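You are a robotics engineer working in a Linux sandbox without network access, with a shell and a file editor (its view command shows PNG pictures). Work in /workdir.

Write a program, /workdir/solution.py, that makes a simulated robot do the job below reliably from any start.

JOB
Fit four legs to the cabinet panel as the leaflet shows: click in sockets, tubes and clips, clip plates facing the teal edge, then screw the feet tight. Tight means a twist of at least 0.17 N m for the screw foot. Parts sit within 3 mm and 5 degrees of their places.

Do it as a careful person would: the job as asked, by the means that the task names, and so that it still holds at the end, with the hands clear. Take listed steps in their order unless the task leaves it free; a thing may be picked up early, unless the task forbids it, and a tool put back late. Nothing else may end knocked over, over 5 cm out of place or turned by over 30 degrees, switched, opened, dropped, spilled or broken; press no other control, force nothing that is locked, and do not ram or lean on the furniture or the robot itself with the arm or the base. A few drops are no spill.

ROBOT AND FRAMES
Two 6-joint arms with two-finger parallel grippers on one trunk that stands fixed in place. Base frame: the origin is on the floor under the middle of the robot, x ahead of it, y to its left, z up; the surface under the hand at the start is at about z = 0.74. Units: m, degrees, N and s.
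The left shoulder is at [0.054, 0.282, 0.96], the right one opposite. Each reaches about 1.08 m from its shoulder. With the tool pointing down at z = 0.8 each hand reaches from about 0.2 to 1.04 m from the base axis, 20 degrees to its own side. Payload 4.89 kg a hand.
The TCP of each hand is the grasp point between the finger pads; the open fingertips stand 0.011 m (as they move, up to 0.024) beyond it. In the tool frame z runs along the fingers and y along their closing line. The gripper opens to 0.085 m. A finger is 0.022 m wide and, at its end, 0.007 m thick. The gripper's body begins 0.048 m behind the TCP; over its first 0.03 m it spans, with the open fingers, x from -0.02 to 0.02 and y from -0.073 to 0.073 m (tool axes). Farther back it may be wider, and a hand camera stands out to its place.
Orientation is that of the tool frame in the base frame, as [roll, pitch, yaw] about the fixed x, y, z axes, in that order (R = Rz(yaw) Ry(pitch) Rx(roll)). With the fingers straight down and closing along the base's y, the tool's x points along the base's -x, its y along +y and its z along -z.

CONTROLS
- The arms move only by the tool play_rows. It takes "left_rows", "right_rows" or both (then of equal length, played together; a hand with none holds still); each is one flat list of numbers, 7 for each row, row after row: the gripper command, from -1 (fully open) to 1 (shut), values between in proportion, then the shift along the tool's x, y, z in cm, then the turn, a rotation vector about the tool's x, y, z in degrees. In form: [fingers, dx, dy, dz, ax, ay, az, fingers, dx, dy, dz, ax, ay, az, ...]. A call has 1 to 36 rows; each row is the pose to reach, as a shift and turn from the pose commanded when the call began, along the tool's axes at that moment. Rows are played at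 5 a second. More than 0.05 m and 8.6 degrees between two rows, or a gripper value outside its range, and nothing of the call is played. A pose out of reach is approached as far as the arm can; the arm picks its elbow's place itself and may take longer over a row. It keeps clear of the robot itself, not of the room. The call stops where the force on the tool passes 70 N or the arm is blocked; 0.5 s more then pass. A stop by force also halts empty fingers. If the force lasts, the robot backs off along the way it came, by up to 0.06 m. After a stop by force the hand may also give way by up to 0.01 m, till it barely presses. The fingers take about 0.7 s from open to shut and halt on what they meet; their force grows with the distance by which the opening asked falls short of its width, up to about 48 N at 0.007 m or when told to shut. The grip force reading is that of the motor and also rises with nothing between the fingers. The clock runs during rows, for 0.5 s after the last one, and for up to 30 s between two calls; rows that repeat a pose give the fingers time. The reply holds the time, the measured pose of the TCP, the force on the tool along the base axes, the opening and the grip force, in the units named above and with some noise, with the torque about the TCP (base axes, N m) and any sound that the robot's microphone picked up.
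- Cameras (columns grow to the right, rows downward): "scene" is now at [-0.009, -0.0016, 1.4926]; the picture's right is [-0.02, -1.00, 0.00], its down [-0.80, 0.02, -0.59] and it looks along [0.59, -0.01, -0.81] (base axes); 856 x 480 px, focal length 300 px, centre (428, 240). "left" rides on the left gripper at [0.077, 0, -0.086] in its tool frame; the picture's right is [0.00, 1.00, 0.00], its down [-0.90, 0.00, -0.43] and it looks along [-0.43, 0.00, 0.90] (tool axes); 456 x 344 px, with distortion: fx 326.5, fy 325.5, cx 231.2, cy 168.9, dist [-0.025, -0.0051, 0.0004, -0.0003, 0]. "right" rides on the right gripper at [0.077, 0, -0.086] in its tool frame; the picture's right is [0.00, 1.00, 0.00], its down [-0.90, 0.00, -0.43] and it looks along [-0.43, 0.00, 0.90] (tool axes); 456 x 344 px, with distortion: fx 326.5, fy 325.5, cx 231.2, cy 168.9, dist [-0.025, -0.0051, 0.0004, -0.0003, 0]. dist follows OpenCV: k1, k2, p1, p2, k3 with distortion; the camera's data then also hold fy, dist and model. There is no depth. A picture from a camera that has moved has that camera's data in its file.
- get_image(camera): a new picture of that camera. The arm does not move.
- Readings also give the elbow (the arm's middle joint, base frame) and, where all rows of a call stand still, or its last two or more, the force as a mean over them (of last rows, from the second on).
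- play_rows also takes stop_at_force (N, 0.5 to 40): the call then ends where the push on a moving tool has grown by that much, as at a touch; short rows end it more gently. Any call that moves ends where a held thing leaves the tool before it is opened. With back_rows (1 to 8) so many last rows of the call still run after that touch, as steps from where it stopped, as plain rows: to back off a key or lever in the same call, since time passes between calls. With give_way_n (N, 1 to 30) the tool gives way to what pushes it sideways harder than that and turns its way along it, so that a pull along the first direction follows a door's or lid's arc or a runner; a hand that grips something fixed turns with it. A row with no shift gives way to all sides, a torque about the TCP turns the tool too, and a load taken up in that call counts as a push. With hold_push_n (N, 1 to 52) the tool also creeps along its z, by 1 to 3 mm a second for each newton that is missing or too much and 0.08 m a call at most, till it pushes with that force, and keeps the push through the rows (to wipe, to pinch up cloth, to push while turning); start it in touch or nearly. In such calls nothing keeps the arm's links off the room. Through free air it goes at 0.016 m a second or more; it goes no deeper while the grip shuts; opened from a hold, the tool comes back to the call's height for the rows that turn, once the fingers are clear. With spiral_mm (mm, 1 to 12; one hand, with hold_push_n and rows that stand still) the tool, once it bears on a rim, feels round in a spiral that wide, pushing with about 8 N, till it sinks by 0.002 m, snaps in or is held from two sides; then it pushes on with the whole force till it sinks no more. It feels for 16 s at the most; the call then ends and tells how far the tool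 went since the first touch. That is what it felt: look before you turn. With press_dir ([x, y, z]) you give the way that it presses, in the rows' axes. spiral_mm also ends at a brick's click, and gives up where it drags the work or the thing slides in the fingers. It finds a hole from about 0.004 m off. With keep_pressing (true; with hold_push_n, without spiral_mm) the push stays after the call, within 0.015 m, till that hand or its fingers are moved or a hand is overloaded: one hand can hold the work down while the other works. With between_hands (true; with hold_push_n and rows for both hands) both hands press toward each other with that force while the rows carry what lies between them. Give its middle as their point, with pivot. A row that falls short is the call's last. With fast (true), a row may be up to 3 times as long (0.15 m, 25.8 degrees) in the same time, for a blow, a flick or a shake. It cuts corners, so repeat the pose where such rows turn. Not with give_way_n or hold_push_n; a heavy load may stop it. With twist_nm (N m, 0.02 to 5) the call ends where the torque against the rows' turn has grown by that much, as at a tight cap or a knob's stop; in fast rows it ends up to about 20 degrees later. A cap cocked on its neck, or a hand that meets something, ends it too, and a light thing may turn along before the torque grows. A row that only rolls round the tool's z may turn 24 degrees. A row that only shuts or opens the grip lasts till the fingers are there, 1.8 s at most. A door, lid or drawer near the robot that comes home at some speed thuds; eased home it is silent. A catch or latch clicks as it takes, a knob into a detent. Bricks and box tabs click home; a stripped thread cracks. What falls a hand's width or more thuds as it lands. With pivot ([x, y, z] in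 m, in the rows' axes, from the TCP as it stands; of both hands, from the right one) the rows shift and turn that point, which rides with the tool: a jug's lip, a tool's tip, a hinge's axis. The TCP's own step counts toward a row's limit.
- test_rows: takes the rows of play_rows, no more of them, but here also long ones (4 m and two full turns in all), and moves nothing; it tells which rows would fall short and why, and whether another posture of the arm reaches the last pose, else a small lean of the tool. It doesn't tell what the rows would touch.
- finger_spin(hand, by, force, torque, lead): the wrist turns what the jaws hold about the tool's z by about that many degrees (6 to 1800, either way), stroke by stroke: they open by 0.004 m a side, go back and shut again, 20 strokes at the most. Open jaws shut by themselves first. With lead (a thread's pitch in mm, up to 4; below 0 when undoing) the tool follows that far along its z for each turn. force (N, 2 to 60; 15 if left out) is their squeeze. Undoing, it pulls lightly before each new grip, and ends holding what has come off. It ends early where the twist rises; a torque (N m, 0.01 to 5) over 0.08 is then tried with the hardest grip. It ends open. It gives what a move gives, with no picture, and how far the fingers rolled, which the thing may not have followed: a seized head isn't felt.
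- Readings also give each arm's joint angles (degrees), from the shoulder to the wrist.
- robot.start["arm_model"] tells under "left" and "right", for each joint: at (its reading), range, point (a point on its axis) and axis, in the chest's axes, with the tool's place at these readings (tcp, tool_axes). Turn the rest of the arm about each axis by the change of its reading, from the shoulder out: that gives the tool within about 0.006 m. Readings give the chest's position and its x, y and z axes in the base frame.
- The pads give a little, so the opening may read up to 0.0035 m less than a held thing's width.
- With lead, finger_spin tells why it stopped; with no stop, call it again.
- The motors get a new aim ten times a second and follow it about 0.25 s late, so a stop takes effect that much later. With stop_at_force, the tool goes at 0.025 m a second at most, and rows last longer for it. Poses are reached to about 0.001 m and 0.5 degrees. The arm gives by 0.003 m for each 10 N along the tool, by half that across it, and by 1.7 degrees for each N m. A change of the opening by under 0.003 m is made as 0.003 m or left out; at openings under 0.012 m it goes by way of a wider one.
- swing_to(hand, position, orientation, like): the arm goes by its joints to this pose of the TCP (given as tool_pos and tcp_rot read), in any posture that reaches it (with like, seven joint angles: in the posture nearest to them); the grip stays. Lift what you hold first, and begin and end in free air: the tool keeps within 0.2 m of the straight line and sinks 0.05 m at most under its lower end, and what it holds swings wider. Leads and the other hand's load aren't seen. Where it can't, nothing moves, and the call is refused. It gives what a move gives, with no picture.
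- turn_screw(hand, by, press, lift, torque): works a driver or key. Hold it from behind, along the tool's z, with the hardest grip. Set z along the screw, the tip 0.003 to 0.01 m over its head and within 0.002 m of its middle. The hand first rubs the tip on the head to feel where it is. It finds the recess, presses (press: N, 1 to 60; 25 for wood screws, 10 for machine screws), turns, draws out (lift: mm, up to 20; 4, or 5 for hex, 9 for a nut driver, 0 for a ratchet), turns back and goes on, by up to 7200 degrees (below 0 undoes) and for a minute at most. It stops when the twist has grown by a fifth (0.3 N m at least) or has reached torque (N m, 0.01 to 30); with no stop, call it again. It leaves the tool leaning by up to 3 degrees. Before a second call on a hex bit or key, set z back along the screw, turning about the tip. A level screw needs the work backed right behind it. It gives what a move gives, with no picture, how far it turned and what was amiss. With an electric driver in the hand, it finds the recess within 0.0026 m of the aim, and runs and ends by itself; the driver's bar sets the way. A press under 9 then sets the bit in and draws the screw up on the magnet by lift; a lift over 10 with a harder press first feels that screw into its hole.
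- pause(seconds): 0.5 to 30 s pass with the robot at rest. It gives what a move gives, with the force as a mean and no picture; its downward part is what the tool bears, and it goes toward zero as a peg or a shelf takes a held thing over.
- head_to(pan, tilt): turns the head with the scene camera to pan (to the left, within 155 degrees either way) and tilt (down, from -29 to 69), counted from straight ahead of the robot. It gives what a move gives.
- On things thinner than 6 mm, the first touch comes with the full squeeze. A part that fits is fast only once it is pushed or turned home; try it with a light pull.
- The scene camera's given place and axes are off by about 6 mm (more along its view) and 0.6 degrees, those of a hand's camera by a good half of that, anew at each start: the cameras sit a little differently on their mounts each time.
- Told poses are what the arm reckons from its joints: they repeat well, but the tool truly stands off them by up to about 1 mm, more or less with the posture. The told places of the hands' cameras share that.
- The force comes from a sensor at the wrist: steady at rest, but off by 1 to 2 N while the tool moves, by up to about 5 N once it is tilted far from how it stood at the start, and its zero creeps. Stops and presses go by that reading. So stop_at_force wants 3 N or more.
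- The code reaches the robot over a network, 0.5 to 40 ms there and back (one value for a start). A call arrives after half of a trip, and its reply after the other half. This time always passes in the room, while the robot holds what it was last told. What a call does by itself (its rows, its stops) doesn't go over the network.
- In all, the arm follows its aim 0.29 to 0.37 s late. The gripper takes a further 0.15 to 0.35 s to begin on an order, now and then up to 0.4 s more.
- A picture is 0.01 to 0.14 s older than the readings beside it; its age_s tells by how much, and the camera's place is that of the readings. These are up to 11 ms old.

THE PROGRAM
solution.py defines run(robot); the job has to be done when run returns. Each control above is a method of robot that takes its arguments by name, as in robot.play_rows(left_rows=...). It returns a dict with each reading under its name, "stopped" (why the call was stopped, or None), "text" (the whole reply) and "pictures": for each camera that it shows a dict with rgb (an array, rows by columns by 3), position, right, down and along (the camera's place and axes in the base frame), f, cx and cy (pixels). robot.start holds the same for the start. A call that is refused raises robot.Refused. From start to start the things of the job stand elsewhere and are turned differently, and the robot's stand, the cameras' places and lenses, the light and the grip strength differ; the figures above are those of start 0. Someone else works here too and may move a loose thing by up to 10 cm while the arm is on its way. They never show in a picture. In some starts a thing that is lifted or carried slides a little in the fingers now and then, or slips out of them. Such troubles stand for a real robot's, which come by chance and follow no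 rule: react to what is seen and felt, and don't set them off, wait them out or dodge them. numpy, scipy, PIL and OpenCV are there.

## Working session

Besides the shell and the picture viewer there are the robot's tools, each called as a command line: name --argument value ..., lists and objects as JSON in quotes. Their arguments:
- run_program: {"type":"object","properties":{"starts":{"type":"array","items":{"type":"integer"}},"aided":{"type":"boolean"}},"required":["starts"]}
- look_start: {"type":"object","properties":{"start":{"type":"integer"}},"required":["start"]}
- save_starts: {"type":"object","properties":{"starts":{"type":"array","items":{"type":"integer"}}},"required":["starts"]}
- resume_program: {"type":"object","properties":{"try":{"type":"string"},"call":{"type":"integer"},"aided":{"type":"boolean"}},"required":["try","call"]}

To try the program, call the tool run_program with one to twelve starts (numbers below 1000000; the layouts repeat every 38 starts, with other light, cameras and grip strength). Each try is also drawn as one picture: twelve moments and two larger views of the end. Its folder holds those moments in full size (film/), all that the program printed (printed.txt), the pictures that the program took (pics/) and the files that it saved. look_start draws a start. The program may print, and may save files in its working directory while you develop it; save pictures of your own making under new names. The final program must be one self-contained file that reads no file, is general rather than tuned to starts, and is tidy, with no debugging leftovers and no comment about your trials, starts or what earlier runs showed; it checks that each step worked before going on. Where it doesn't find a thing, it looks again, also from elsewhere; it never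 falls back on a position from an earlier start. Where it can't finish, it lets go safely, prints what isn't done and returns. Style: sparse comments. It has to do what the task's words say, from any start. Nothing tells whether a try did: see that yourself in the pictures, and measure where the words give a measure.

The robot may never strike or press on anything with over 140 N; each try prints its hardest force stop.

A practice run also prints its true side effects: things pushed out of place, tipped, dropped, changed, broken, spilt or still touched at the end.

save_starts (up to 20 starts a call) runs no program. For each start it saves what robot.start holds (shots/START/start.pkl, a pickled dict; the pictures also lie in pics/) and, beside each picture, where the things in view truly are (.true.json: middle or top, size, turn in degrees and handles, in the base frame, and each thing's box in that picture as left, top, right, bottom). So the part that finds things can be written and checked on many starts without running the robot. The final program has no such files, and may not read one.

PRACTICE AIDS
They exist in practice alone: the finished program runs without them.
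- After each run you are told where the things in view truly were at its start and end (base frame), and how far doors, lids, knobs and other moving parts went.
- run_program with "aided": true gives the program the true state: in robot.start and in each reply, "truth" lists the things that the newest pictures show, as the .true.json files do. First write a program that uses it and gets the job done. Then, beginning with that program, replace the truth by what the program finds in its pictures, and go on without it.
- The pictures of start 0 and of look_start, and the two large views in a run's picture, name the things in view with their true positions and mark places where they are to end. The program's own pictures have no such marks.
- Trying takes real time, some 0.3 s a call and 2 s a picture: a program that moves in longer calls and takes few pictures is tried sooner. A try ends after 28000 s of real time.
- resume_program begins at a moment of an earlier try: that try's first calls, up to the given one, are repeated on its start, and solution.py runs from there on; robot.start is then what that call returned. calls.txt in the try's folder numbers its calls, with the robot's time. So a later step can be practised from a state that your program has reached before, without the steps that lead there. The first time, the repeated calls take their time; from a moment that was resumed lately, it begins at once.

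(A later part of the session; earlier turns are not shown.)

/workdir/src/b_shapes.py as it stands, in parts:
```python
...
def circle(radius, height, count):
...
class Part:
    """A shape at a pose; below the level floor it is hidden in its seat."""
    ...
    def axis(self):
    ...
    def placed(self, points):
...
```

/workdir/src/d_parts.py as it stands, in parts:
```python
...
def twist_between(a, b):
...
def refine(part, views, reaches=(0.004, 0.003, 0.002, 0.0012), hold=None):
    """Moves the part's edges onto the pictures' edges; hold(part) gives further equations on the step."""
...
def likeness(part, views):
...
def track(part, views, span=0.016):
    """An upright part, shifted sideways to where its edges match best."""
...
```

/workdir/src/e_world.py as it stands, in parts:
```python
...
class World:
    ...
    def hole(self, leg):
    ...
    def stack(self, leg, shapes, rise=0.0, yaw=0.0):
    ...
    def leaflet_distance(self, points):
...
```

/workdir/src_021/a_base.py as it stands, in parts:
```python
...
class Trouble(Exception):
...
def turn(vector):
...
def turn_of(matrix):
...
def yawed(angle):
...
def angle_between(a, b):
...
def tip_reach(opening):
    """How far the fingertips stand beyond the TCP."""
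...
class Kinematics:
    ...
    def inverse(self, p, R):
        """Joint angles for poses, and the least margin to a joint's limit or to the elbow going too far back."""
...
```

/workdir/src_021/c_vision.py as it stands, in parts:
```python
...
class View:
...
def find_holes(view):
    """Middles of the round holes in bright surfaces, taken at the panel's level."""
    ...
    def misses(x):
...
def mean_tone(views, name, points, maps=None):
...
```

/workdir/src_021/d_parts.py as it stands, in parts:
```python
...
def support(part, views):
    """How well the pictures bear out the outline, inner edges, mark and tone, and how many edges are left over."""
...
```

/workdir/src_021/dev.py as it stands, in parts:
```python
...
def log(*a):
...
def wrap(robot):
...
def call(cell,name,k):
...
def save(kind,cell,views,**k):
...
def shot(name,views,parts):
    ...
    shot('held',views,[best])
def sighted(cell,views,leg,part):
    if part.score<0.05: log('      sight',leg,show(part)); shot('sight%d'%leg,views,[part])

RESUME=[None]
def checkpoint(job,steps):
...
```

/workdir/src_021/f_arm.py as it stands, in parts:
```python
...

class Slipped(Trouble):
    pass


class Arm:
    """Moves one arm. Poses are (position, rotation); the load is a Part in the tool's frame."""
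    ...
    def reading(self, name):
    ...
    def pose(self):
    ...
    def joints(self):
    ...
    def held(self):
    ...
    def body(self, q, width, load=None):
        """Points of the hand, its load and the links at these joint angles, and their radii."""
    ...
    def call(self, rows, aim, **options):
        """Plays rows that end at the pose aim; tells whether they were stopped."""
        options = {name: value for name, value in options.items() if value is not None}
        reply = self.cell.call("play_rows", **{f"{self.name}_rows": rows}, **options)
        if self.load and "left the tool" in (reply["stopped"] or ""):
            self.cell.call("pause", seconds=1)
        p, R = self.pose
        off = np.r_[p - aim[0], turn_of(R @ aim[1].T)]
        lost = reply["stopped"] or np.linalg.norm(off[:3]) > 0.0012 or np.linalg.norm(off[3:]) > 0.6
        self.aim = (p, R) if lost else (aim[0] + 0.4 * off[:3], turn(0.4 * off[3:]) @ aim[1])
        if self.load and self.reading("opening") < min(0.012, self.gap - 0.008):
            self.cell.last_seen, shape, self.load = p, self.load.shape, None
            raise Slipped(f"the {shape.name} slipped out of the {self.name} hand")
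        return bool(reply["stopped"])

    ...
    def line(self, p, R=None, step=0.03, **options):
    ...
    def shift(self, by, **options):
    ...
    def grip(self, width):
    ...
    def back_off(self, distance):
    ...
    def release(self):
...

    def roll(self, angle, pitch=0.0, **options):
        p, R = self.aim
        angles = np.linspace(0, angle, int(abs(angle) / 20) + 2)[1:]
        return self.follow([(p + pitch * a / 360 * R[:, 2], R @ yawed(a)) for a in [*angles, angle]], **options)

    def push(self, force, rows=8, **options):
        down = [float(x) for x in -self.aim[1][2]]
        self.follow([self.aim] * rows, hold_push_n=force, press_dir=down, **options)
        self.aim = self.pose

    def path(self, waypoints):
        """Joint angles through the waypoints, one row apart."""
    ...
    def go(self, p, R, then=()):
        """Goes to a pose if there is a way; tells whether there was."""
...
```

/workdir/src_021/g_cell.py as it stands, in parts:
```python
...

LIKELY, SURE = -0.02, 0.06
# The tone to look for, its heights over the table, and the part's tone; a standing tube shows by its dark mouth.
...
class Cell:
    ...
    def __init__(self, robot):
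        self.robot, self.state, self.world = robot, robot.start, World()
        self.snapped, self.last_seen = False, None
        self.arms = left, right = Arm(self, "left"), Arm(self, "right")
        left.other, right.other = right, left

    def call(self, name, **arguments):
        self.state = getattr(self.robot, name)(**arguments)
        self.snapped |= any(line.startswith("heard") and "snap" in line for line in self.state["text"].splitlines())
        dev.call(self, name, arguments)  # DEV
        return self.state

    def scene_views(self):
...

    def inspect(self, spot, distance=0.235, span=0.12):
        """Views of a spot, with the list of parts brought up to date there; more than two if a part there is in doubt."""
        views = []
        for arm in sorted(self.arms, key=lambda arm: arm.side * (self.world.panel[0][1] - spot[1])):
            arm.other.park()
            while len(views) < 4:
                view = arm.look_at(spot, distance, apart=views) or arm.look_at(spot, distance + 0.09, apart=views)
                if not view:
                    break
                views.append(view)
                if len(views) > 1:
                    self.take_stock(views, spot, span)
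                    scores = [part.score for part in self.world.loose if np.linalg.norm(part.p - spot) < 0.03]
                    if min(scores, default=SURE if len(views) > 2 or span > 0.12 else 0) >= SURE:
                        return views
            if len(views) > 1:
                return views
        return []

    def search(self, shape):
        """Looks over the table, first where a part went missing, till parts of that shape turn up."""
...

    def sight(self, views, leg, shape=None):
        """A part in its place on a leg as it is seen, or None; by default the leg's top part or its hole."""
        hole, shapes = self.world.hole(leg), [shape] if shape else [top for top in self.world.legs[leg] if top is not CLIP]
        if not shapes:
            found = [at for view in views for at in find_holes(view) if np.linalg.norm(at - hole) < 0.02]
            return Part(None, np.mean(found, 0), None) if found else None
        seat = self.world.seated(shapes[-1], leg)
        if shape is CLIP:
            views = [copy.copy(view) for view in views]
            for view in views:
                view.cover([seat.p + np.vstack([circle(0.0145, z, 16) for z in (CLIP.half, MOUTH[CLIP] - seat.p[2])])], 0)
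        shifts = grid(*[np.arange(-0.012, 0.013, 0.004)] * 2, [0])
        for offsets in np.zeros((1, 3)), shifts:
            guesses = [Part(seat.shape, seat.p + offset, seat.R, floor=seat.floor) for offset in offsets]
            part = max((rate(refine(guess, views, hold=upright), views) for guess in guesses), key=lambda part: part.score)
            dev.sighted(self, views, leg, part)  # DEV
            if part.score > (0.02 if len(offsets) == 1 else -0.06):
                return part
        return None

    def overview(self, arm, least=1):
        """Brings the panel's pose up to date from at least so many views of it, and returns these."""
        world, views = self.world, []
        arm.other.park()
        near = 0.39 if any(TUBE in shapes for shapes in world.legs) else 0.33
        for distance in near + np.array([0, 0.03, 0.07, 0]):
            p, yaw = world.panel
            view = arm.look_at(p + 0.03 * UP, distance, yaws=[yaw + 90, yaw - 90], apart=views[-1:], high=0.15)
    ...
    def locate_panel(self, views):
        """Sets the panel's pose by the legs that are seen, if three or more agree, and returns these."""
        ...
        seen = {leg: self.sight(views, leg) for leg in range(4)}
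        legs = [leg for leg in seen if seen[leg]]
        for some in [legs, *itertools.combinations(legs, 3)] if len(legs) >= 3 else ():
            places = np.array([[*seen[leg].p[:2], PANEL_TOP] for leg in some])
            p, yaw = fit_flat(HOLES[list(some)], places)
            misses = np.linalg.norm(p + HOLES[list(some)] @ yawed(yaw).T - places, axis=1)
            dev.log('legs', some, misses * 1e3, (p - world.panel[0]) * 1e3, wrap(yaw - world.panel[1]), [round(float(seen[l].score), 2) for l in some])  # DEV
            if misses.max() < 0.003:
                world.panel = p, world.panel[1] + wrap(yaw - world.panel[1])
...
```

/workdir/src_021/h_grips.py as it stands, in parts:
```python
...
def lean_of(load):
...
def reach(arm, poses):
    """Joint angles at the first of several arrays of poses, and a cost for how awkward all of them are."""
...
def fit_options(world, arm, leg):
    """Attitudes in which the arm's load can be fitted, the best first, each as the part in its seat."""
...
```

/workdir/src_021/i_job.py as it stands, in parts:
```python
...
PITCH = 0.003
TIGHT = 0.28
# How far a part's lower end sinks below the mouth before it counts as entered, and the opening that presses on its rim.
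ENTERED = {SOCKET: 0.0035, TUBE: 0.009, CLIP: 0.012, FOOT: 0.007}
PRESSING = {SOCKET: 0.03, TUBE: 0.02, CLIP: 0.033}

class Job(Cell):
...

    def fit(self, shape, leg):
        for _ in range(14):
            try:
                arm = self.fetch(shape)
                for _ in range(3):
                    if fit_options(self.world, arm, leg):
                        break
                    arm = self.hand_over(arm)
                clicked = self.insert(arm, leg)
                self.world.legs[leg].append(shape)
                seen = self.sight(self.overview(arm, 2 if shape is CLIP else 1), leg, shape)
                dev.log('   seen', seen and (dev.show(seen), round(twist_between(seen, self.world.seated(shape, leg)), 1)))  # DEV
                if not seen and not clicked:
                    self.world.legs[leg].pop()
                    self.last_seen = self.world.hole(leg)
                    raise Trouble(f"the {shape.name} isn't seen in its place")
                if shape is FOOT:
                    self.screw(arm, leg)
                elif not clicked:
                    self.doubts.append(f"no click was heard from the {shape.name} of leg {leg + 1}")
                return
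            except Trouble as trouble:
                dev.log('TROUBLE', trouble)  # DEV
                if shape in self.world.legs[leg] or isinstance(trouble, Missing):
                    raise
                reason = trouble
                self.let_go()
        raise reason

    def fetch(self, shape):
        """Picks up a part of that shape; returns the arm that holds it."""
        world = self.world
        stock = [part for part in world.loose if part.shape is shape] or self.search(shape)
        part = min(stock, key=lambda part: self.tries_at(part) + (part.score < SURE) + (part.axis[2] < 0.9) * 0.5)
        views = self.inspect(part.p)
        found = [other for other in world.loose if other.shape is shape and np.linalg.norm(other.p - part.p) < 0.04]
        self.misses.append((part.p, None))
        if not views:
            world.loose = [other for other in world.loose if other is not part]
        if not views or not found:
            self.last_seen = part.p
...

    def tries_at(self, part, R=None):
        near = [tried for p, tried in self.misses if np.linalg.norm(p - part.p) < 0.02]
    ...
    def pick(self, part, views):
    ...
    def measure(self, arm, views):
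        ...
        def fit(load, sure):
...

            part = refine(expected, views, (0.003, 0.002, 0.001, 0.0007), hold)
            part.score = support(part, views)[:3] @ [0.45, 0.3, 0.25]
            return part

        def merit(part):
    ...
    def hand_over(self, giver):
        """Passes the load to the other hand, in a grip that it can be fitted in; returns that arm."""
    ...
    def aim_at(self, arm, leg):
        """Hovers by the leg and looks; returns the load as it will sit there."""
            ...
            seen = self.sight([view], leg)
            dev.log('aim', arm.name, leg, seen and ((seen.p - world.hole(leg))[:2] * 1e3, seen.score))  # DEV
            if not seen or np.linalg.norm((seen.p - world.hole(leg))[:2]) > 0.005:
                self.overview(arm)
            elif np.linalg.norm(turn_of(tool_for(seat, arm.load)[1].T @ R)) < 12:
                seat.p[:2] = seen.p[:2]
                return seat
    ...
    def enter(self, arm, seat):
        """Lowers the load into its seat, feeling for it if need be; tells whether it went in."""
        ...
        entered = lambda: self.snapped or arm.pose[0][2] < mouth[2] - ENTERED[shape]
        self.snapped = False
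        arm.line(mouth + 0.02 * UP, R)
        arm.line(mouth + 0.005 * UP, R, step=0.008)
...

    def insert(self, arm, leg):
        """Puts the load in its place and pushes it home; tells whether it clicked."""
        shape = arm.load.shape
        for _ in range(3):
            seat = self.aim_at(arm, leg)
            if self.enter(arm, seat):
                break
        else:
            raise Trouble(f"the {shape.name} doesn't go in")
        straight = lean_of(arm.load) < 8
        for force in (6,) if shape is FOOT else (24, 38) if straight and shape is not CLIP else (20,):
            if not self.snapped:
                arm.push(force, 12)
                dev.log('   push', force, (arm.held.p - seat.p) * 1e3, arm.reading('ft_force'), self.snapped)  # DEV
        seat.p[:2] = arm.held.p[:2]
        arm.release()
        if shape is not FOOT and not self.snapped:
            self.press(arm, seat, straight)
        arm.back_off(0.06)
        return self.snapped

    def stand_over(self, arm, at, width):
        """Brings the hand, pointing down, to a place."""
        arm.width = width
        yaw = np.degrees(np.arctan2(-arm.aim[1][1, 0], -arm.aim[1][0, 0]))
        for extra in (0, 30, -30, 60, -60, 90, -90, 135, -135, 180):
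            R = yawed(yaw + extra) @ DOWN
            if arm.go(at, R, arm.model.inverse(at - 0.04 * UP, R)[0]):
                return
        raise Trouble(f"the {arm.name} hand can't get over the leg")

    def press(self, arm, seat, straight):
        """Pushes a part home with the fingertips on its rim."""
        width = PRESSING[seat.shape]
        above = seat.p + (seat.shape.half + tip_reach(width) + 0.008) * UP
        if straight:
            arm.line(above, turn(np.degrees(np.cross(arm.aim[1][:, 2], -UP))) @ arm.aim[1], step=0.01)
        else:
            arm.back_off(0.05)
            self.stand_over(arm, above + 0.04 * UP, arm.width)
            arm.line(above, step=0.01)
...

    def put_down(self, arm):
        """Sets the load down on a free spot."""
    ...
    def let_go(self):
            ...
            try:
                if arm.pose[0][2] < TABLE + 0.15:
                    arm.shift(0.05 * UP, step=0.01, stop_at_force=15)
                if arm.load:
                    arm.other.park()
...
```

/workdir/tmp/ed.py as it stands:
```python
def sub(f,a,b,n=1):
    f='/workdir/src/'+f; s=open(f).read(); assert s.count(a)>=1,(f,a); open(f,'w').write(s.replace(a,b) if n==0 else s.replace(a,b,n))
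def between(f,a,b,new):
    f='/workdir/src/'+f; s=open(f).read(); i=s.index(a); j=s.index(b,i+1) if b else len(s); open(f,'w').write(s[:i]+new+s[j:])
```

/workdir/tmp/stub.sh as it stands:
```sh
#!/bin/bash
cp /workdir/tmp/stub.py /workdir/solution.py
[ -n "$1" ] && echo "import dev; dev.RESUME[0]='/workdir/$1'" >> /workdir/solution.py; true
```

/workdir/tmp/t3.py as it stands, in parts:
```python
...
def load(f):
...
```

```bash
cd /workdir; python - <<'E'
import sys; sys.path.insert(0,'tmp')
from ed import *
between('f_arm.py','    def roll(self','    def push(','''    def roll(self, angle, pitch=0.0, step=22, **options):
        p, R = self.aim
        angles = [*np.linspace(0, angle, int(abs(angle) / step) + 2)[1:], angle]
        rows = [float(x) for a in angles for x in (1 - 2 * self.width / OPEN, 0, 0, 100 * pitch * a / 360, 0, 0, a)]
        return self.call(rows, (p + pitch * angle / 360 * R[:, 2], R @ yawed(angle)), **options)

''')
sub('f_arm.py','''class Slipped(Trouble):
    pass


''','')
sub('f_arm.py','''            self.cell.last_seen, shape, self.load = p, self.load.shape, None
            raise Slipped(''','''            self.cell.astray, shape, self.load = p, self.load.shape, None
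            raise Trouble(''')
sub('g_cell.py','LIKELY, SURE = -0.02, 0.06','LIKELY, SURE, ALIKE = -0.02, 0.06, 0.64')
sub('g_cell.py','self.snapped, self.last_seen = False, None','self.snapped, self.astray, self.last_seen = False, None, None')
sub('g_cell.py','''        self.state = getattr(self.robot, name)(**arguments)
''','''        try:
            self.state = getattr(self.robot, name)(**arguments)
        except self.robot.Refused as refusal:
            raise Trouble(f"a move was refused ({refusal})") from None
''')
between('g_cell.py','    def sight(self','    def overview(','''    def sight(self, views, leg):
        """Where a leg or its bare hole is seen, or None."""
        world = self.world
        if not world.legs[leg]:
            found = [at for view in views for at in find_holes(view) if np.linalg.norm(at - world.hole(leg)) < 0.02]
            return np.mean(found, 0) if found else None
        seen = track(world.stack(leg, world.legs[leg]), views)
        dev.sighted(self, views, leg, seen)  # DEV
        return np.array([*seen.p[:2], PANEL_TOP]) if seen.score > ALIKE else None

    def shown(self, views, leg, shape):
        """A part as it is seen in its place on a leg, home or not; or None."""
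        world = self.world
        seat, below = world.seated(shape, leg), [other for other in world.legs[leg] if other is not shape]
        if shape is CLIP:
            bare = float(mean_tone(views, "yellow", seat.placed(circle(0.0176, CLIP.half, 24)))[0].mean() < -0.6)
            guesses = [world.stack(leg, below + [shape], yaw=yaw) for yaw in range(-180, 180, 12)]
        else:
            bare = track(world.stack(leg, below), views).score if below else 0
            guesses = [world.stack(leg, below + [shape], rise) for rise in (0, 0.0045, 0.009)]
        best = max((track(guess, views, 0.005) for guess in guesses), key=lambda guess: guess.score)
        dev.log('   shown', shape.name, leg, best.score, 'bare', bare, (best.p - seat.p)[:2] * 1e3, 'yaw', turn_of(best.R @ seat.R.T)[2])  # DEV
        return Part(shape, [*best.p[:2], seat.p[2]], best.R) if best.score > max(ALIKE, bare) else None

''')
sub('g_cell.py','''            views.append(view)
            legs = self.locate_panel(views)
''','''            views.append(view)
            dev.save('over', self, views)  # DEV
            legs = self.locate_panel(views)
''')
sub('g_cell.py','legs = [leg for leg in seen if seen[leg]]','legs = [leg for leg in seen if seen[leg] is not None]')
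sub('g_cell.py','places = np.array([[*seen[leg].p[:2], PANEL_TOP] for leg in some])','places = np.array([seen[leg] for leg in some])')
sub('g_cell.py',", wrap(yaw - world.panel[1]), [round(float(seen[l].score), 2) for l in some])",", wrap(yaw - world.panel[1]))")
sub('g_cell.py','if misses.max() < 0.003:','if misses.max() < 0.0025:')

between('i_job.py','    def fit(self','    def tries_at(','''    def fit(self, shape, leg):
        """Fits a part to a leg; whatever step fails, it goes on from what it then sees."""
        world, self.snapped, pressings = self.world, False, 0
        for _ in range(14):
            try:
                arm, seat = self.find_astray(shape, leg) or self.insert(self.bring(shape, leg), leg)
                self.astray = seat.p
                home = self.screw(arm, seat) if shape is FOOT else self.snapped or self.press(arm, seat)
                arm.back_off(0.06)
                pressings += 1
                if not home and pressings < 3:
                    raise Trouble(f"the {shape.name} doesn't go home")
                if not home and not self.shown(self.overview(arm, 2), leg, shape):
                    raise Trouble(f"the {shape.name} isn't seen in its place")
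                break
            except Missing:
                raise
            except Trouble as trouble:
                dev.log('TROUBLE', trouble)  # DEV
                reason = trouble
                self.let_go()
        else:
            raise reason
        self.astray = None
        world.legs[leg].append(shape)
        seen = self.shown(self.overview(arm, 2 if shape is CLIP else 1), leg, shape)
        if not home:
            self.doubts.append(f"the {shape.name} of leg {leg + 1} may not be home")
        if shape is CLIP and seen and twist_between(seen, world.seated(CLIP, leg)) > 4:
            self.doubts.append(f"the clip of leg {leg + 1} may not face the teal edge")

    def find_astray(self, shape, leg):
        """Looks for a part that got away; if it rests in its place, returns an arm for it and the part there."""
        at, self.astray = self.astray, None
        if at is None:
            return None
        self.last_seen, hole = at, self.world.hole(leg)
        if np.linalg.norm((at - hole)[:2]) < 0.08:
            arm = self.arms_for(hole)[0]
            seat = self.shown(self.overview(arm, 2), leg, shape)
            if seat:
                return arm, seat
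        self.inspect(np.array([*at[:2], TABLE + 0.02]), 0.34, 0.22)
        return None

    def bring(self, shape, leg):
        """Picks up a part of that shape; returns the arm that holds it in a grip fit for the leg."""
        world = self.world
        stock = [part for part in world.loose if part.shape is shape] or self.search(shape)
        in_the_way = lambda part: np.linalg.norm((part.p - world.panel[0])[:2]) < 0.19
        part = min(stock, key=lambda part: self.tries_at(part) + (part.score < SURE) + (part.axis[2] < 0.9) / 2 - 2 * in_the_way(part))
        views = self.inspect(part.p)
        found = [other for other in world.loose if other.shape is shape and np.linalg.norm(other.p - part.p) < 0.04]
        self.misses.append((part.p, None))
        if not views:
            world.loose = [other for other in world.loose if other is not part]
        if not views or not found:
            self.astray = part.p
            raise Trouble(f"the {shape.name} isn't seen where it lay")
        arm = self.pick(min(found, key=lambda other: np.linalg.norm(other.p - part.p)), views)
        for _ in range(3):
            if fit_options(world, arm, leg):
                break
            arm = self.hand_over(arm)
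        return arm

''')
sub('g_cell.py','''    def inspect(self''','''    def arms_for(self, spot):
        return sorted(self.arms, key=lambda arm: arm.side * (self.world.panel[0][1] - spot[1]))

    def inspect(self''')
sub('g_cell.py','for arm in sorted(self.arms, key=lambda arm: arm.side * (self.world.panel[0][1] - spot[1])):\n            arm.other','for arm in self.arms_for(spot):\n            arm.other')
sub('i_job.py','''            part = refine(expected, views, (0.003, 0.002, 0.001, 0.0007), hold)
            part.score = support(part, views)[:3] @ [0.45, 0.3, 0.25]
            return part
''','''            return likeness(refine(expected, views, (0.003, 0.002, 0.001, 0.0007), hold), views)
''')
sub('i_job.py',"""dev.log('aim', arm.name, leg, seen and ((seen.p - world.hole(leg))[:2] * 1e3, seen.score))  # DEV
            if not seen or np.linalg.norm((seen.p - world.hole(leg))[:2]) > 0.005:""","""dev.log('aim', arm.name, leg, None if seen is None else (seen - world.hole(leg))[:2] * 1e3)  # DEV
            if seen is None or np.linalg.norm(seen - world.hole(leg)) > 0.005:""")
sub('i_job.py','seat.p[:2] = seen.p[:2]','seat.p[:2] = seen[:2]')
sub('i_job.py','''        self.snapped = False
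        arm.line(mouth + 0.02''','''        arm.line(mouth + 0.02''')
between('i_job.py','    def insert(self','    def put_down(','''    def insert(self, arm, leg):
        """Puts the load in its place, pushes it and lets go; returns the arm and the part there."""
        shape = arm.load.shape
        for _ in range(3):
            seat = self.aim_at(arm, leg)
            if self.enter(arm, seat):
                break
        else:
            raise Trouble(f"the {shape.name} doesn't go in")
        for force in (6,) if shape is FOOT else (24, 38) if lean_of(arm.load) < 8 and shape is not CLIP else (20,):
            if not self.snapped:
                arm.push(force, 12)
                dev.log('   push', force, (arm.held.p - seat.p) * 1e3, arm.reading('ft_force'), self.snapped)  # DEV
        seat.p[:2] = arm.held.p[:2]
        arm.release()
        return arm, seat

    def stand_over(self, arm, at, width):
        """Brings the hand, pointing down and this far open, to a place on a leg."""
        p, R = arm.aim
        far = np.linalg.norm(p - at) > 0.07 or np.linalg.norm((p - at)[:2]) > 0.03
        if far or angle_between(R[:, 2], -UP) > 8:
            if not far:
                arm.back_off(0.05)
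            arm.width = width
            for extra in (0, 30, -30, 60, -60, 90, -90, 135, -135, 180):
                down = yawed(np.degrees(np.arctan2(-R[1, 0], -R[0, 0])) + extra) @ DOWN
                if arm.go(at + 0.05 * UP, down, arm.model.inverse(at - 0.02 * UP, down)[0]):
                    break
            else:
                raise Trouble(f"the {arm.name} hand can't get over the leg")
        R = turn(np.degrees(np.cross(arm.aim[1][:, 2], -UP))) @ arm.aim[1]
        arm.width = width
        if arm.line(at, R, step=0.005, stop_at_force=12):
            raise Trouble(f"the {arm.name} hand met something over the leg")

    def press(self, arm, seat):
        """Pushes a part home with the fingertips on its rim; tells whether it clicked."""
        width, spread = PRESSING[seat.shape]
        rim = seat.p + (seat.shape.half + tip_reach(width)) * UP
        self.stand_over(arm, rim + 0.016 * UP, spread)
        arm.grip(width)
        arm.line(rim - 0.003 * UP, step=0.003, stop_at_force=4)
        dev.log('   rim', (arm.pose[0] - rim) * 1e3, arm.reading('ft_force'), arm.reading('opening'))  # DEV
        for force in (30, 42, 52, 52):
            if not self.snapped and arm.pose[0][2] > rim[2] - 0.0025:
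                arm.push(force, 12)
                dev.log('   press', force, (arm.pose[0] - rim) * 1e3, arm.reading('ft_force'), self.snapped)  # DEV
        arm.shift(0.008 * UP)
        arm.grip(spread)
        return self.snapped

    def screw(self, arm, seat):
        """Turns a foot in stroke by stroke and tightens it; tells whether it is felt to be down."""
        home, sign = seat.p + 0.028 * UP, arm.model.sign
        self.stand_over(arm, home + 0.009 * UP, 0.066)
        for sweep in (165, 120, 80, 45):
            circuit = np.c_[np.tile(arm.joints[:5], (25, 1)), np.linspace(-sweep, sweep, 25)]
            points, radii = arm.body(circuit, 0.066)
            if (self.world.leaflet_distance(points) - radii).min() > 0.005:
                break
        gone = 0.0
        while gone < 2200:
            arm.roll(-sweep - arm.joints[5] * sign)
            idle = arm.reading("wrist_torque")[2]
            arm.grip(0)
            if abs(arm.reading("opening") - 0.051) > 0.004:
                raise Trouble("the foot isn't between the fingers")
            before = arm.joints[5]
            seated = arm.roll(2 * sweep, PITCH * (gone < 1300), 10, twist_nm=0.1)
            gone += max(abs(arm.joints[5] - before), 60)
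            dev.log('   stroke', gone, idle, arm.reading('wrist_torque'), arm.reading('ft_force'), (arm.pose[0] - home) * 1e3)  # DEV
            tight = (seated or arm.reading("wrist_torque")[2] > idle + 0.08) and self.tighten(arm, idle)
            arm.grip(0.066)
            if tight:
                break
        else:
            raise Trouble("the foot doesn't get tight")
        top = seat.p + (FOOT.half + tip_reach(0.036)) * UP
        arm.line(top + 0.012 * UP, step=0.01)
        arm.grip(0.036)
        arm.line(top - 0.004 * UP, step=0.002, stop_at_force=4)
        dev.log('   proud', (arm.pose[0] - top) * 1e3)  # DEV
        return abs(arm.pose[0][2] - top[2]) < 0.003

    def tighten(self, arm, idle):
        """Turns on in small steps; tells whether the twist got high enough within the wrist's reach."""
        for _ in range(14):
            if arm.reading("wrist_torque")[2] > idle + TIGHT:
                return True
            if arm.joints[5] * arm.model.sign > 172:
                break
            arm.roll(3)
            dev.log('     twist', arm.reading('wrist_torque')[2])  # DEV
        return False

''')
sub('i_job.py','''and the opening that presses on its rim.''','''and the openings on and beside its rim.''')
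sub('i_job.py','PRESSING = {SOCKET: 0.03, TUBE: 0.02, CLIP: 0.033}','PRESSING = {SOCKET: (0.03, 0.054), TUBE: (0.02, 0.044), CLIP: (0.033, 0.053)}')
sub('i_job.py','TIGHT = 0.28','TIGHT = 0.26')
sub('i_job.py','''            try:
                if arm.pose[0][2] < TABLE + 0.15:
                    arm.shift(''','''            try:
                if arm.pose[0][2] < TABLE + 0.16:
                    if not arm.load:
                        arm.grip(max(arm.width, float(arm.reading("opening")) + 0.008))
                    arm.shift(''')
between('dev.py','def sighted','RESUME=','''def sighted(cell,views,leg,part):
    if part.score<0.68: log('      sight',leg,part.shape.name,part.score,(part.p-cell.world.hole(leg))[:2]*1e3); shot('sight%d'%leg,views,[part])

''')
E
python -c "
import sys; sys.path.insert(0,'src')
from i_job import *
import pickle
r=pickle.load(open('shots/0/start.pkl','rb')); print(r['arm_model']['left']['range'])"; grep -n "last_seen\|astray" src/[a-i]_*.py | cut -c1-150
```

```text
[[-170.0, 170.0], [-95.0, 112.0], [0.0, 0.0], [2.0, 164.0], [-66.0, 273.0], [-170.0, 170.0], [-175.0, 175.0]]
src/f_arm.py:78:            self.cell.astray, shape, self.load = p, self.load.shape, None
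src/g_cell.py:19:        self.snapped, self.astray, self.last_seen = False, None, None
src/g_cell.py:160:            if self.last_seen is not None:
src/g_cell.py:161:                spots.insert(0, np.array([*self.last_seen[:2], TABLE + 0.02]))
src/g_cell.py:162:                spots.sort(key=lambda spot: np.linalg.norm((spot - self.last_seen)[:2]))
src/g_cell.py:169:                        self.last_seen = None
src/i_job.py:22:                arm, seat = self.find_astray(shape, leg) or self.insert(self.bring(shape, leg), leg)
src/i_job.py:23:                self.astray = seat.p
src/i_job.py:40:        self.astray = None
src/i_job.py:48:    def find_astray(self, shape, leg):
src/i_job.py:50:        at, self.astray = self.astray, None
src/i_job.py:53:        self.last_seen, hole = at, self.world.hole(leg)
src/i_job.py:74:            self.astray = part.p
```

```bash
cd /workdir; python - <<'E'
import sys; sys.path.insert(0,'tmp')
from ed import *
sub('i_job.py','arm.line(rim - 0.003 * UP','arm.line(rim - 0.006 * UP')
sub('i_job.py','rim[2] - 0.0025:','rim[2] - 0.005:')
between('i_job.py','        gone = 0.0\n','        top = seat.p','''        gone, twist, stalls = 0.0, 0.0, 0
        while twist < TIGHT - 0.04:
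            if gone > 2200 or stalls > 2:
                raise Trouble("the foot doesn't get tight")
            arm.roll(-sweep - arm.joints[5] * sign)
            idle = arm.reading("wrist_torque")[2]
            arm.grip(0)
            if abs(arm.reading("opening") - 0.051) > 0.004:
                raise Trouble("the foot isn't between the fingers")
            before = arm.joints[5]
            stopped = twist > 0.07 or arm.roll(2 * sweep, PITCH * (gone < 1300), 10, twist_nm=0.1)
            twist = arm.reading("wrist_torque")[2] - idle
            dev.log('   stroke', abs(arm.joints[5] - before), idle, arm.reading('wrist_torque'), arm.reading('ft_force'), (arm.pose[0] - home) * 1e3)  # DEV
            if stopped:
                twist = self.tighten(arm, idle)
            gone, stalls = gone + max(abs(arm.joints[5] - before), 60), stalls + (twist > 0.07)
            arm.grip(0.066)
''')
between('i_job.py','    def tighten(self','    def put_down(','''    def tighten(self, arm, idle):
        """Turns on in small steps as long as the twist grows, up to what is needed; returns the twist."""
        twists = [arm.reading("wrist_torque")[2] - idle]
        while twists[-1] < TIGHT and arm.joints[5] * arm.model.sign < 170 and (len(twists) < 6 or twists[-1] > twists[-5] + 0.03):
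            arm.roll(3)
            twists.append(arm.reading("wrist_torque")[2] - idle)
        dev.log('     twists', np.round(twists, 2))  # DEV
        return twists[-1]

''')
E
tmp/stub.sh; cat solution.py; python -c "import solution"; rm -rf runs/00* runs/01[0-7]*; df -h /workdir | tail -1
```

```text
import sys
sys.path.insert(0,'/workdir/src')
from i_job import *
/dev/vda        252G  2.1G   80G   3% /
```

run_program --starts '[0,6,13,20]' --aided true

```text
start 0: the program ran to its end; ended at 1161 s after 648 calls; force stops 0; side effects: none; picture: runs/022_start0/film.png
truly, at the start (base frame, m): cabinet bottom panel middle [0.549, -0.005, 0.749], turned -89.0 degrees; leg socket middle [0.391, 0.206, 0.771], turned -111.0 degrees; leg tube middle [0.58, 0.2, 0.77], turned 38.0 degrees; screw foot middle [0.625, 0.287, 0.775], turned -81.0 degrees; plinth clip middle [0.512, 0.399, 0.761], turned 99.0 degrees; leg socket middle [0.36, -0.361, 0.759], turned -160.0 degrees; leg tube middle [0.493, -0.235, 0.77], turned 38.0 degrees; screw foot middle [0.538, -0.46, 0.758], turned 93.0 degrees; plinth clip middle [0.53, -0.357, 0.761], turned 54.0 degrees; leg socket middle [0.441, 0.359, 0.773], turned -81.0 degrees; leg tube middle [0.513, 0.323, 0.77], turned 92.0 degrees; screw foot middle [0.609, 0.386, 0.775], turned -81.0 degrees; leg socket middle [0.446, -0.36, 0.773], turned -88.0 degrees; leg tube middle [0.528, -0.292, 0.79], turned -88.0 degrees; screw foot middle [0.739, -0.36, 0.761], turned 10.0 degrees; parts board middle [0.518, 0.321, 0.758], turned -81.0 degrees
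truly, at the end (base frame, m): cabinet bottom panel middle [0.551, -0.003, 0.749], turned -90.0 degrees; leg socket middle [0.482, -0.108, 0.765], turned -91.0 degrees; leg tube middle [0.482, -0.108, 0.801], turned 20.0 degrees; screw foot middle [0.482, 0.102, 0.838], turned -114.0 degrees; plinth clip middle [0.477, -0.107, 0.806], turned -94.0 degrees; leg socket middle [0.627, -0.107, 0.765], turned -170.0 degrees; leg tube middle [0.627, -0.107, 0.801], turned 137.0 degrees; screw foot middle [0.627, 0.103, 0.838], turned -138.0 degrees; plinth clip middle [0.476, 0.102, 0.806], turned -90.0 degrees; leg socket middle [0.482, 0.102, 0.765], turned -96.0 degrees; leg tube middle [0.627, 0.103, 0.801], turned -31.0 degrees; screw foot middle [0.482, -0.108, 0.838], turned -178.0 degrees; leg socket middle [0.627, 0.103, 0.765], turned -111.0 degrees; leg tube middle [0.482, 0.102, 0.801], turned -78.0 degrees; screw foot middle [0.627, -0.107, 0.838], turned 42.0 degrees
All four legs are fitted and their feet are tight.

start 6: the program ran to its end; ended at 1155 s after 672 calls; force stops 0; side effects: none; picture: runs/022_start6/film.png
truly, at the start (base frame, m): cabinet bottom panel middle [0.475, 0.05, 0.749], turned -90.0 degrees; leg socket middle [0.608, 0.512, 0.759], turned -117.0 degrees; leg tube middle [0.47, 0.286, 0.77], turned 170.0 degrees; screw foot middle [0.605, 0.255, 0.773], turned -87.0 degrees; plinth clip middle [0.489, 0.445, 0.761], turned -90.0 degrees; leg socket middle [0.345, -0.146, 0.771], turned 174.0 degrees; leg tube middle [0.672, -0.318, 0.758], turned -3.0 degrees; screw foot middle [0.601, -0.151, 0.773], turned -19.0 degrees; plinth clip middle [0.489, -0.345, 0.761], turned -90.0 degrees; leg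 socket middle [0.384, 0.523, 0.766], turned -117.0 degrees; leg tube middle [0.478, 0.376, 0.77], turned 41.0 degrees; screw foot middle [0.575, 0.42, 0.775], turned -90.0 degrees; leg socket middle [0.405, -0.32, 0.773], turned -90.0 degrees; leg tube middle [0.49, -0.255, 0.79], turned -90.0 degrees; screw foot middle [0.588, -0.389, 0.773], turned 37.0 degrees; parts board middle [0.475, 0.37, 0.758], turned -90.0 degrees
truly, at the end (base frame, m): cabinet bottom panel middle [0.477, 0.05, 0.749], turned -90.0 degrees; leg socket middle [0.408, 0.155, 0.765], turned -130.0 degrees; leg tube middle [0.408, -0.055, 0.801], turned 120.0 degrees; screw foot middle [0.408, 0.155, 0.838], turned -93.0 degrees; plinth clip middle [0.402, -0.055, 0.806], turned -91.0 degrees; leg socket middle [0.553, -0.055, 0.765], turned 168.0 degrees; leg tube middle [0.553, -0.055, 0.801], turned 7.0 degrees; screw foot middle [0.408, -0.055, 0.838], turned 8.0 degrees; plinth clip middle [0.402, 0.155, 0.806], turned -90.0 degrees; leg socket middle [0.553, 0.155, 0.765], turned -17.0 degrees; leg tube middle [0.553, 0.155, 0.801], turned -74.0 degrees; screw foot middle [0.553, 0.155, 0.838], turned -98.0 degrees; leg socket middle [0.408, -0.055, 0.765], turned -76.0 degrees; leg tube middle [0.408, 0.155, 0.801], turned -89.0 degrees; screw foot middle [0.553, -0.055, 0.838], turned 115.0 degrees
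All four legs are fitted and their feet are tight.

start 13: the program ran to its end; ended at 1143 s after 633 calls; force stops 0; side effects: none; picture: runs/022_start13/film.png
truly, at the start (base frame, m): cabinet bottom panel middle [0.441, 0.032, 0.749], turned -88.0 degrees; leg socket middle [0.341, 0.269, 0.771], turned 67.0 degrees; leg tube middle [0.512, 0.213, 0.757], turned -65.0 degrees; screw foot middle [0.649, 0.489, 0.757], turned 133.0 degrees; plinth clip middle [0.465, 0.422, 0.761], turned 109.0 degrees; leg socket middle [0.351, -0.205, 0.771], turned -1.0 degrees; leg tube middle [0.513, -0.165, 0.77], turned 5.0 degrees; screw foot middle [0.593, -0.418, 0.761], turned -48.0 degrees; plinth clip middle [0.494, -0.386, 0.761], turned 162.0 degrees; leg socket middle [0.486, 0.348, 0.771], turned -161.0 degrees; leg tube middle [0.419, 0.613, 0.758], turned 83.0 degrees; screw foot middle [0.698, 0.385, 0.761], turned -36.0 degrees; leg socket middle [0.417, -0.319, 0.773], turned -90.0 degrees; leg tube middle [0.489, -0.312, 0.77], turned -27.0 degrees; screw foot middle [0.587, -0.32, 0.775], turned -90.0 degrees; parts board middle [0.475, 0.37, 0.758], turned -90.0 degrees
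truly, at the end (base frame, m): cabinet bottom panel middle [0.441, 0.03, 0.749], turned -88.0 degrees; leg socket middle [0.376, -0.077, 0.765], turned 69.0 degrees; leg tube middle [0.368, 0.133, 0.801], turned -14.0 degrees; screw foot middle [0.513, 0.138, 0.838], turned 85.0 degrees; plinth clip middle [0.362, 0.133, 0.806], turned -88.0 degrees; leg socket middle [0.513, 0.138, 0.765], turned -20.0 degrees; leg tube middle [0.521, -0.072, 0.801], turned -91.0 degrees; screw foot middle [0.376, -0.077, 0.838], turned 45.0 degrees; plinth clip middle [0.37, -0.077, 0.806], turned -90.0 degrees; leg socket middle [0.368, 0.133, 0.765], turned -169.0 degrees; leg tube middle [0.376, -0.077, 0.801], turned 41.0 degrees; screw foot middle [0.521, -0.072, 0.838], turned 3.0 degrees; leg socket middle [0.521, -0.072, 0.765], turned -76.0 degrees; leg tube middle [0.513, 0.138, 0.801], turned -93.0 degrees; screw foot middle [0.368, 0.133, 0.838], turned -76.0 degrees
All four legs are fitted and their feet are tight.

start 20: the program ran to its end; ended at 1018 s after 624 calls; force stops 0; side effects: none; picture: runs/022_start20/film.png
truly, at the start (base frame, m): cabinet bottom panel middle [0.463, 0.099, 0.749], turned -77.0 degrees; leg socket middle [0.349, 0.324, 0.771], turned 87.0 degrees; leg tube middle [0.49, 0.345, 0.79], turned -90.0 degrees; screw foot middle [0.638, 0.456, 0.758], turned 173.0 degrees; plinth clip middle [0.448, 0.544, 0.761], turned -23.0 degrees; leg socket middle [0.405, -0.17, 0.773], turned -90.0 degrees; leg tube middle [0.509, -0.117, 0.77], turned -117.0 degrees; screw foot middle [0.575, -0.17, 0.775], turned -90.0 degrees; plinth clip middle [0.497, -0.325, 0.761], turned -167.0 degrees; leg socket middle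 [0.405, 0.47, 0.773], turned -90.0 degrees; leg tube middle [0.49, 0.405, 0.79], turned -90.0 degrees; screw foot middle [0.555, 0.537, 0.773], turned 97.0 degrees; leg socket middle [0.405, -0.27, 0.773], turned -90.0 degrees; leg tube middle [0.49, -0.205, 0.79], turned -90.0 degrees; screw foot middle [0.575, -0.27, 0.775], turned -90.0 degrees; parts board middle [0.475, -0.22, 0.758], turned -90.0 degrees
truly, at the end (base frame, m): cabinet bottom panel middle [0.465, 0.099, 0.749], turned -78.0 degrees; leg socket middle [0.516, 0.218, 0.765], turned -15.0 degrees; leg tube middle [0.375, 0.187, 0.801], turned -130.0 degrees; screw foot middle [0.516, 0.218, 0.838], turned 166.0 degrees; plinth clip middle [0.369, 0.186, 0.806], turned -77.0 degrees; leg socket middle [0.562, 0.013, 0.765], turned -40.0 degrees; leg tube middle [0.516, 0.218, 0.801], turned -134.0 degrees; screw foot middle [0.562, 0.013, 0.838], turned -50.0 degrees; plinth clip middle [0.414, -0.02, 0.806], turned -77.0 degrees; leg socket middle [0.375, 0.187, 0.765], turned -98.0 degrees; leg tube middle [0.562, 0.013, 0.801], turned -152.0 degrees; screw foot middle [0.42, -0.018, 0.838], turned -16.0 degrees; leg socket middle [0.42, -0.018, 0.765], turned -87.0 degrees; leg tube middle [0.42, -0.018, 0.801], turned -87.0 degrees; screw foot middle [0.375, 0.187, 0.838], turned -76.0 degrees
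All four legs are fitted and their feet are tight.
```

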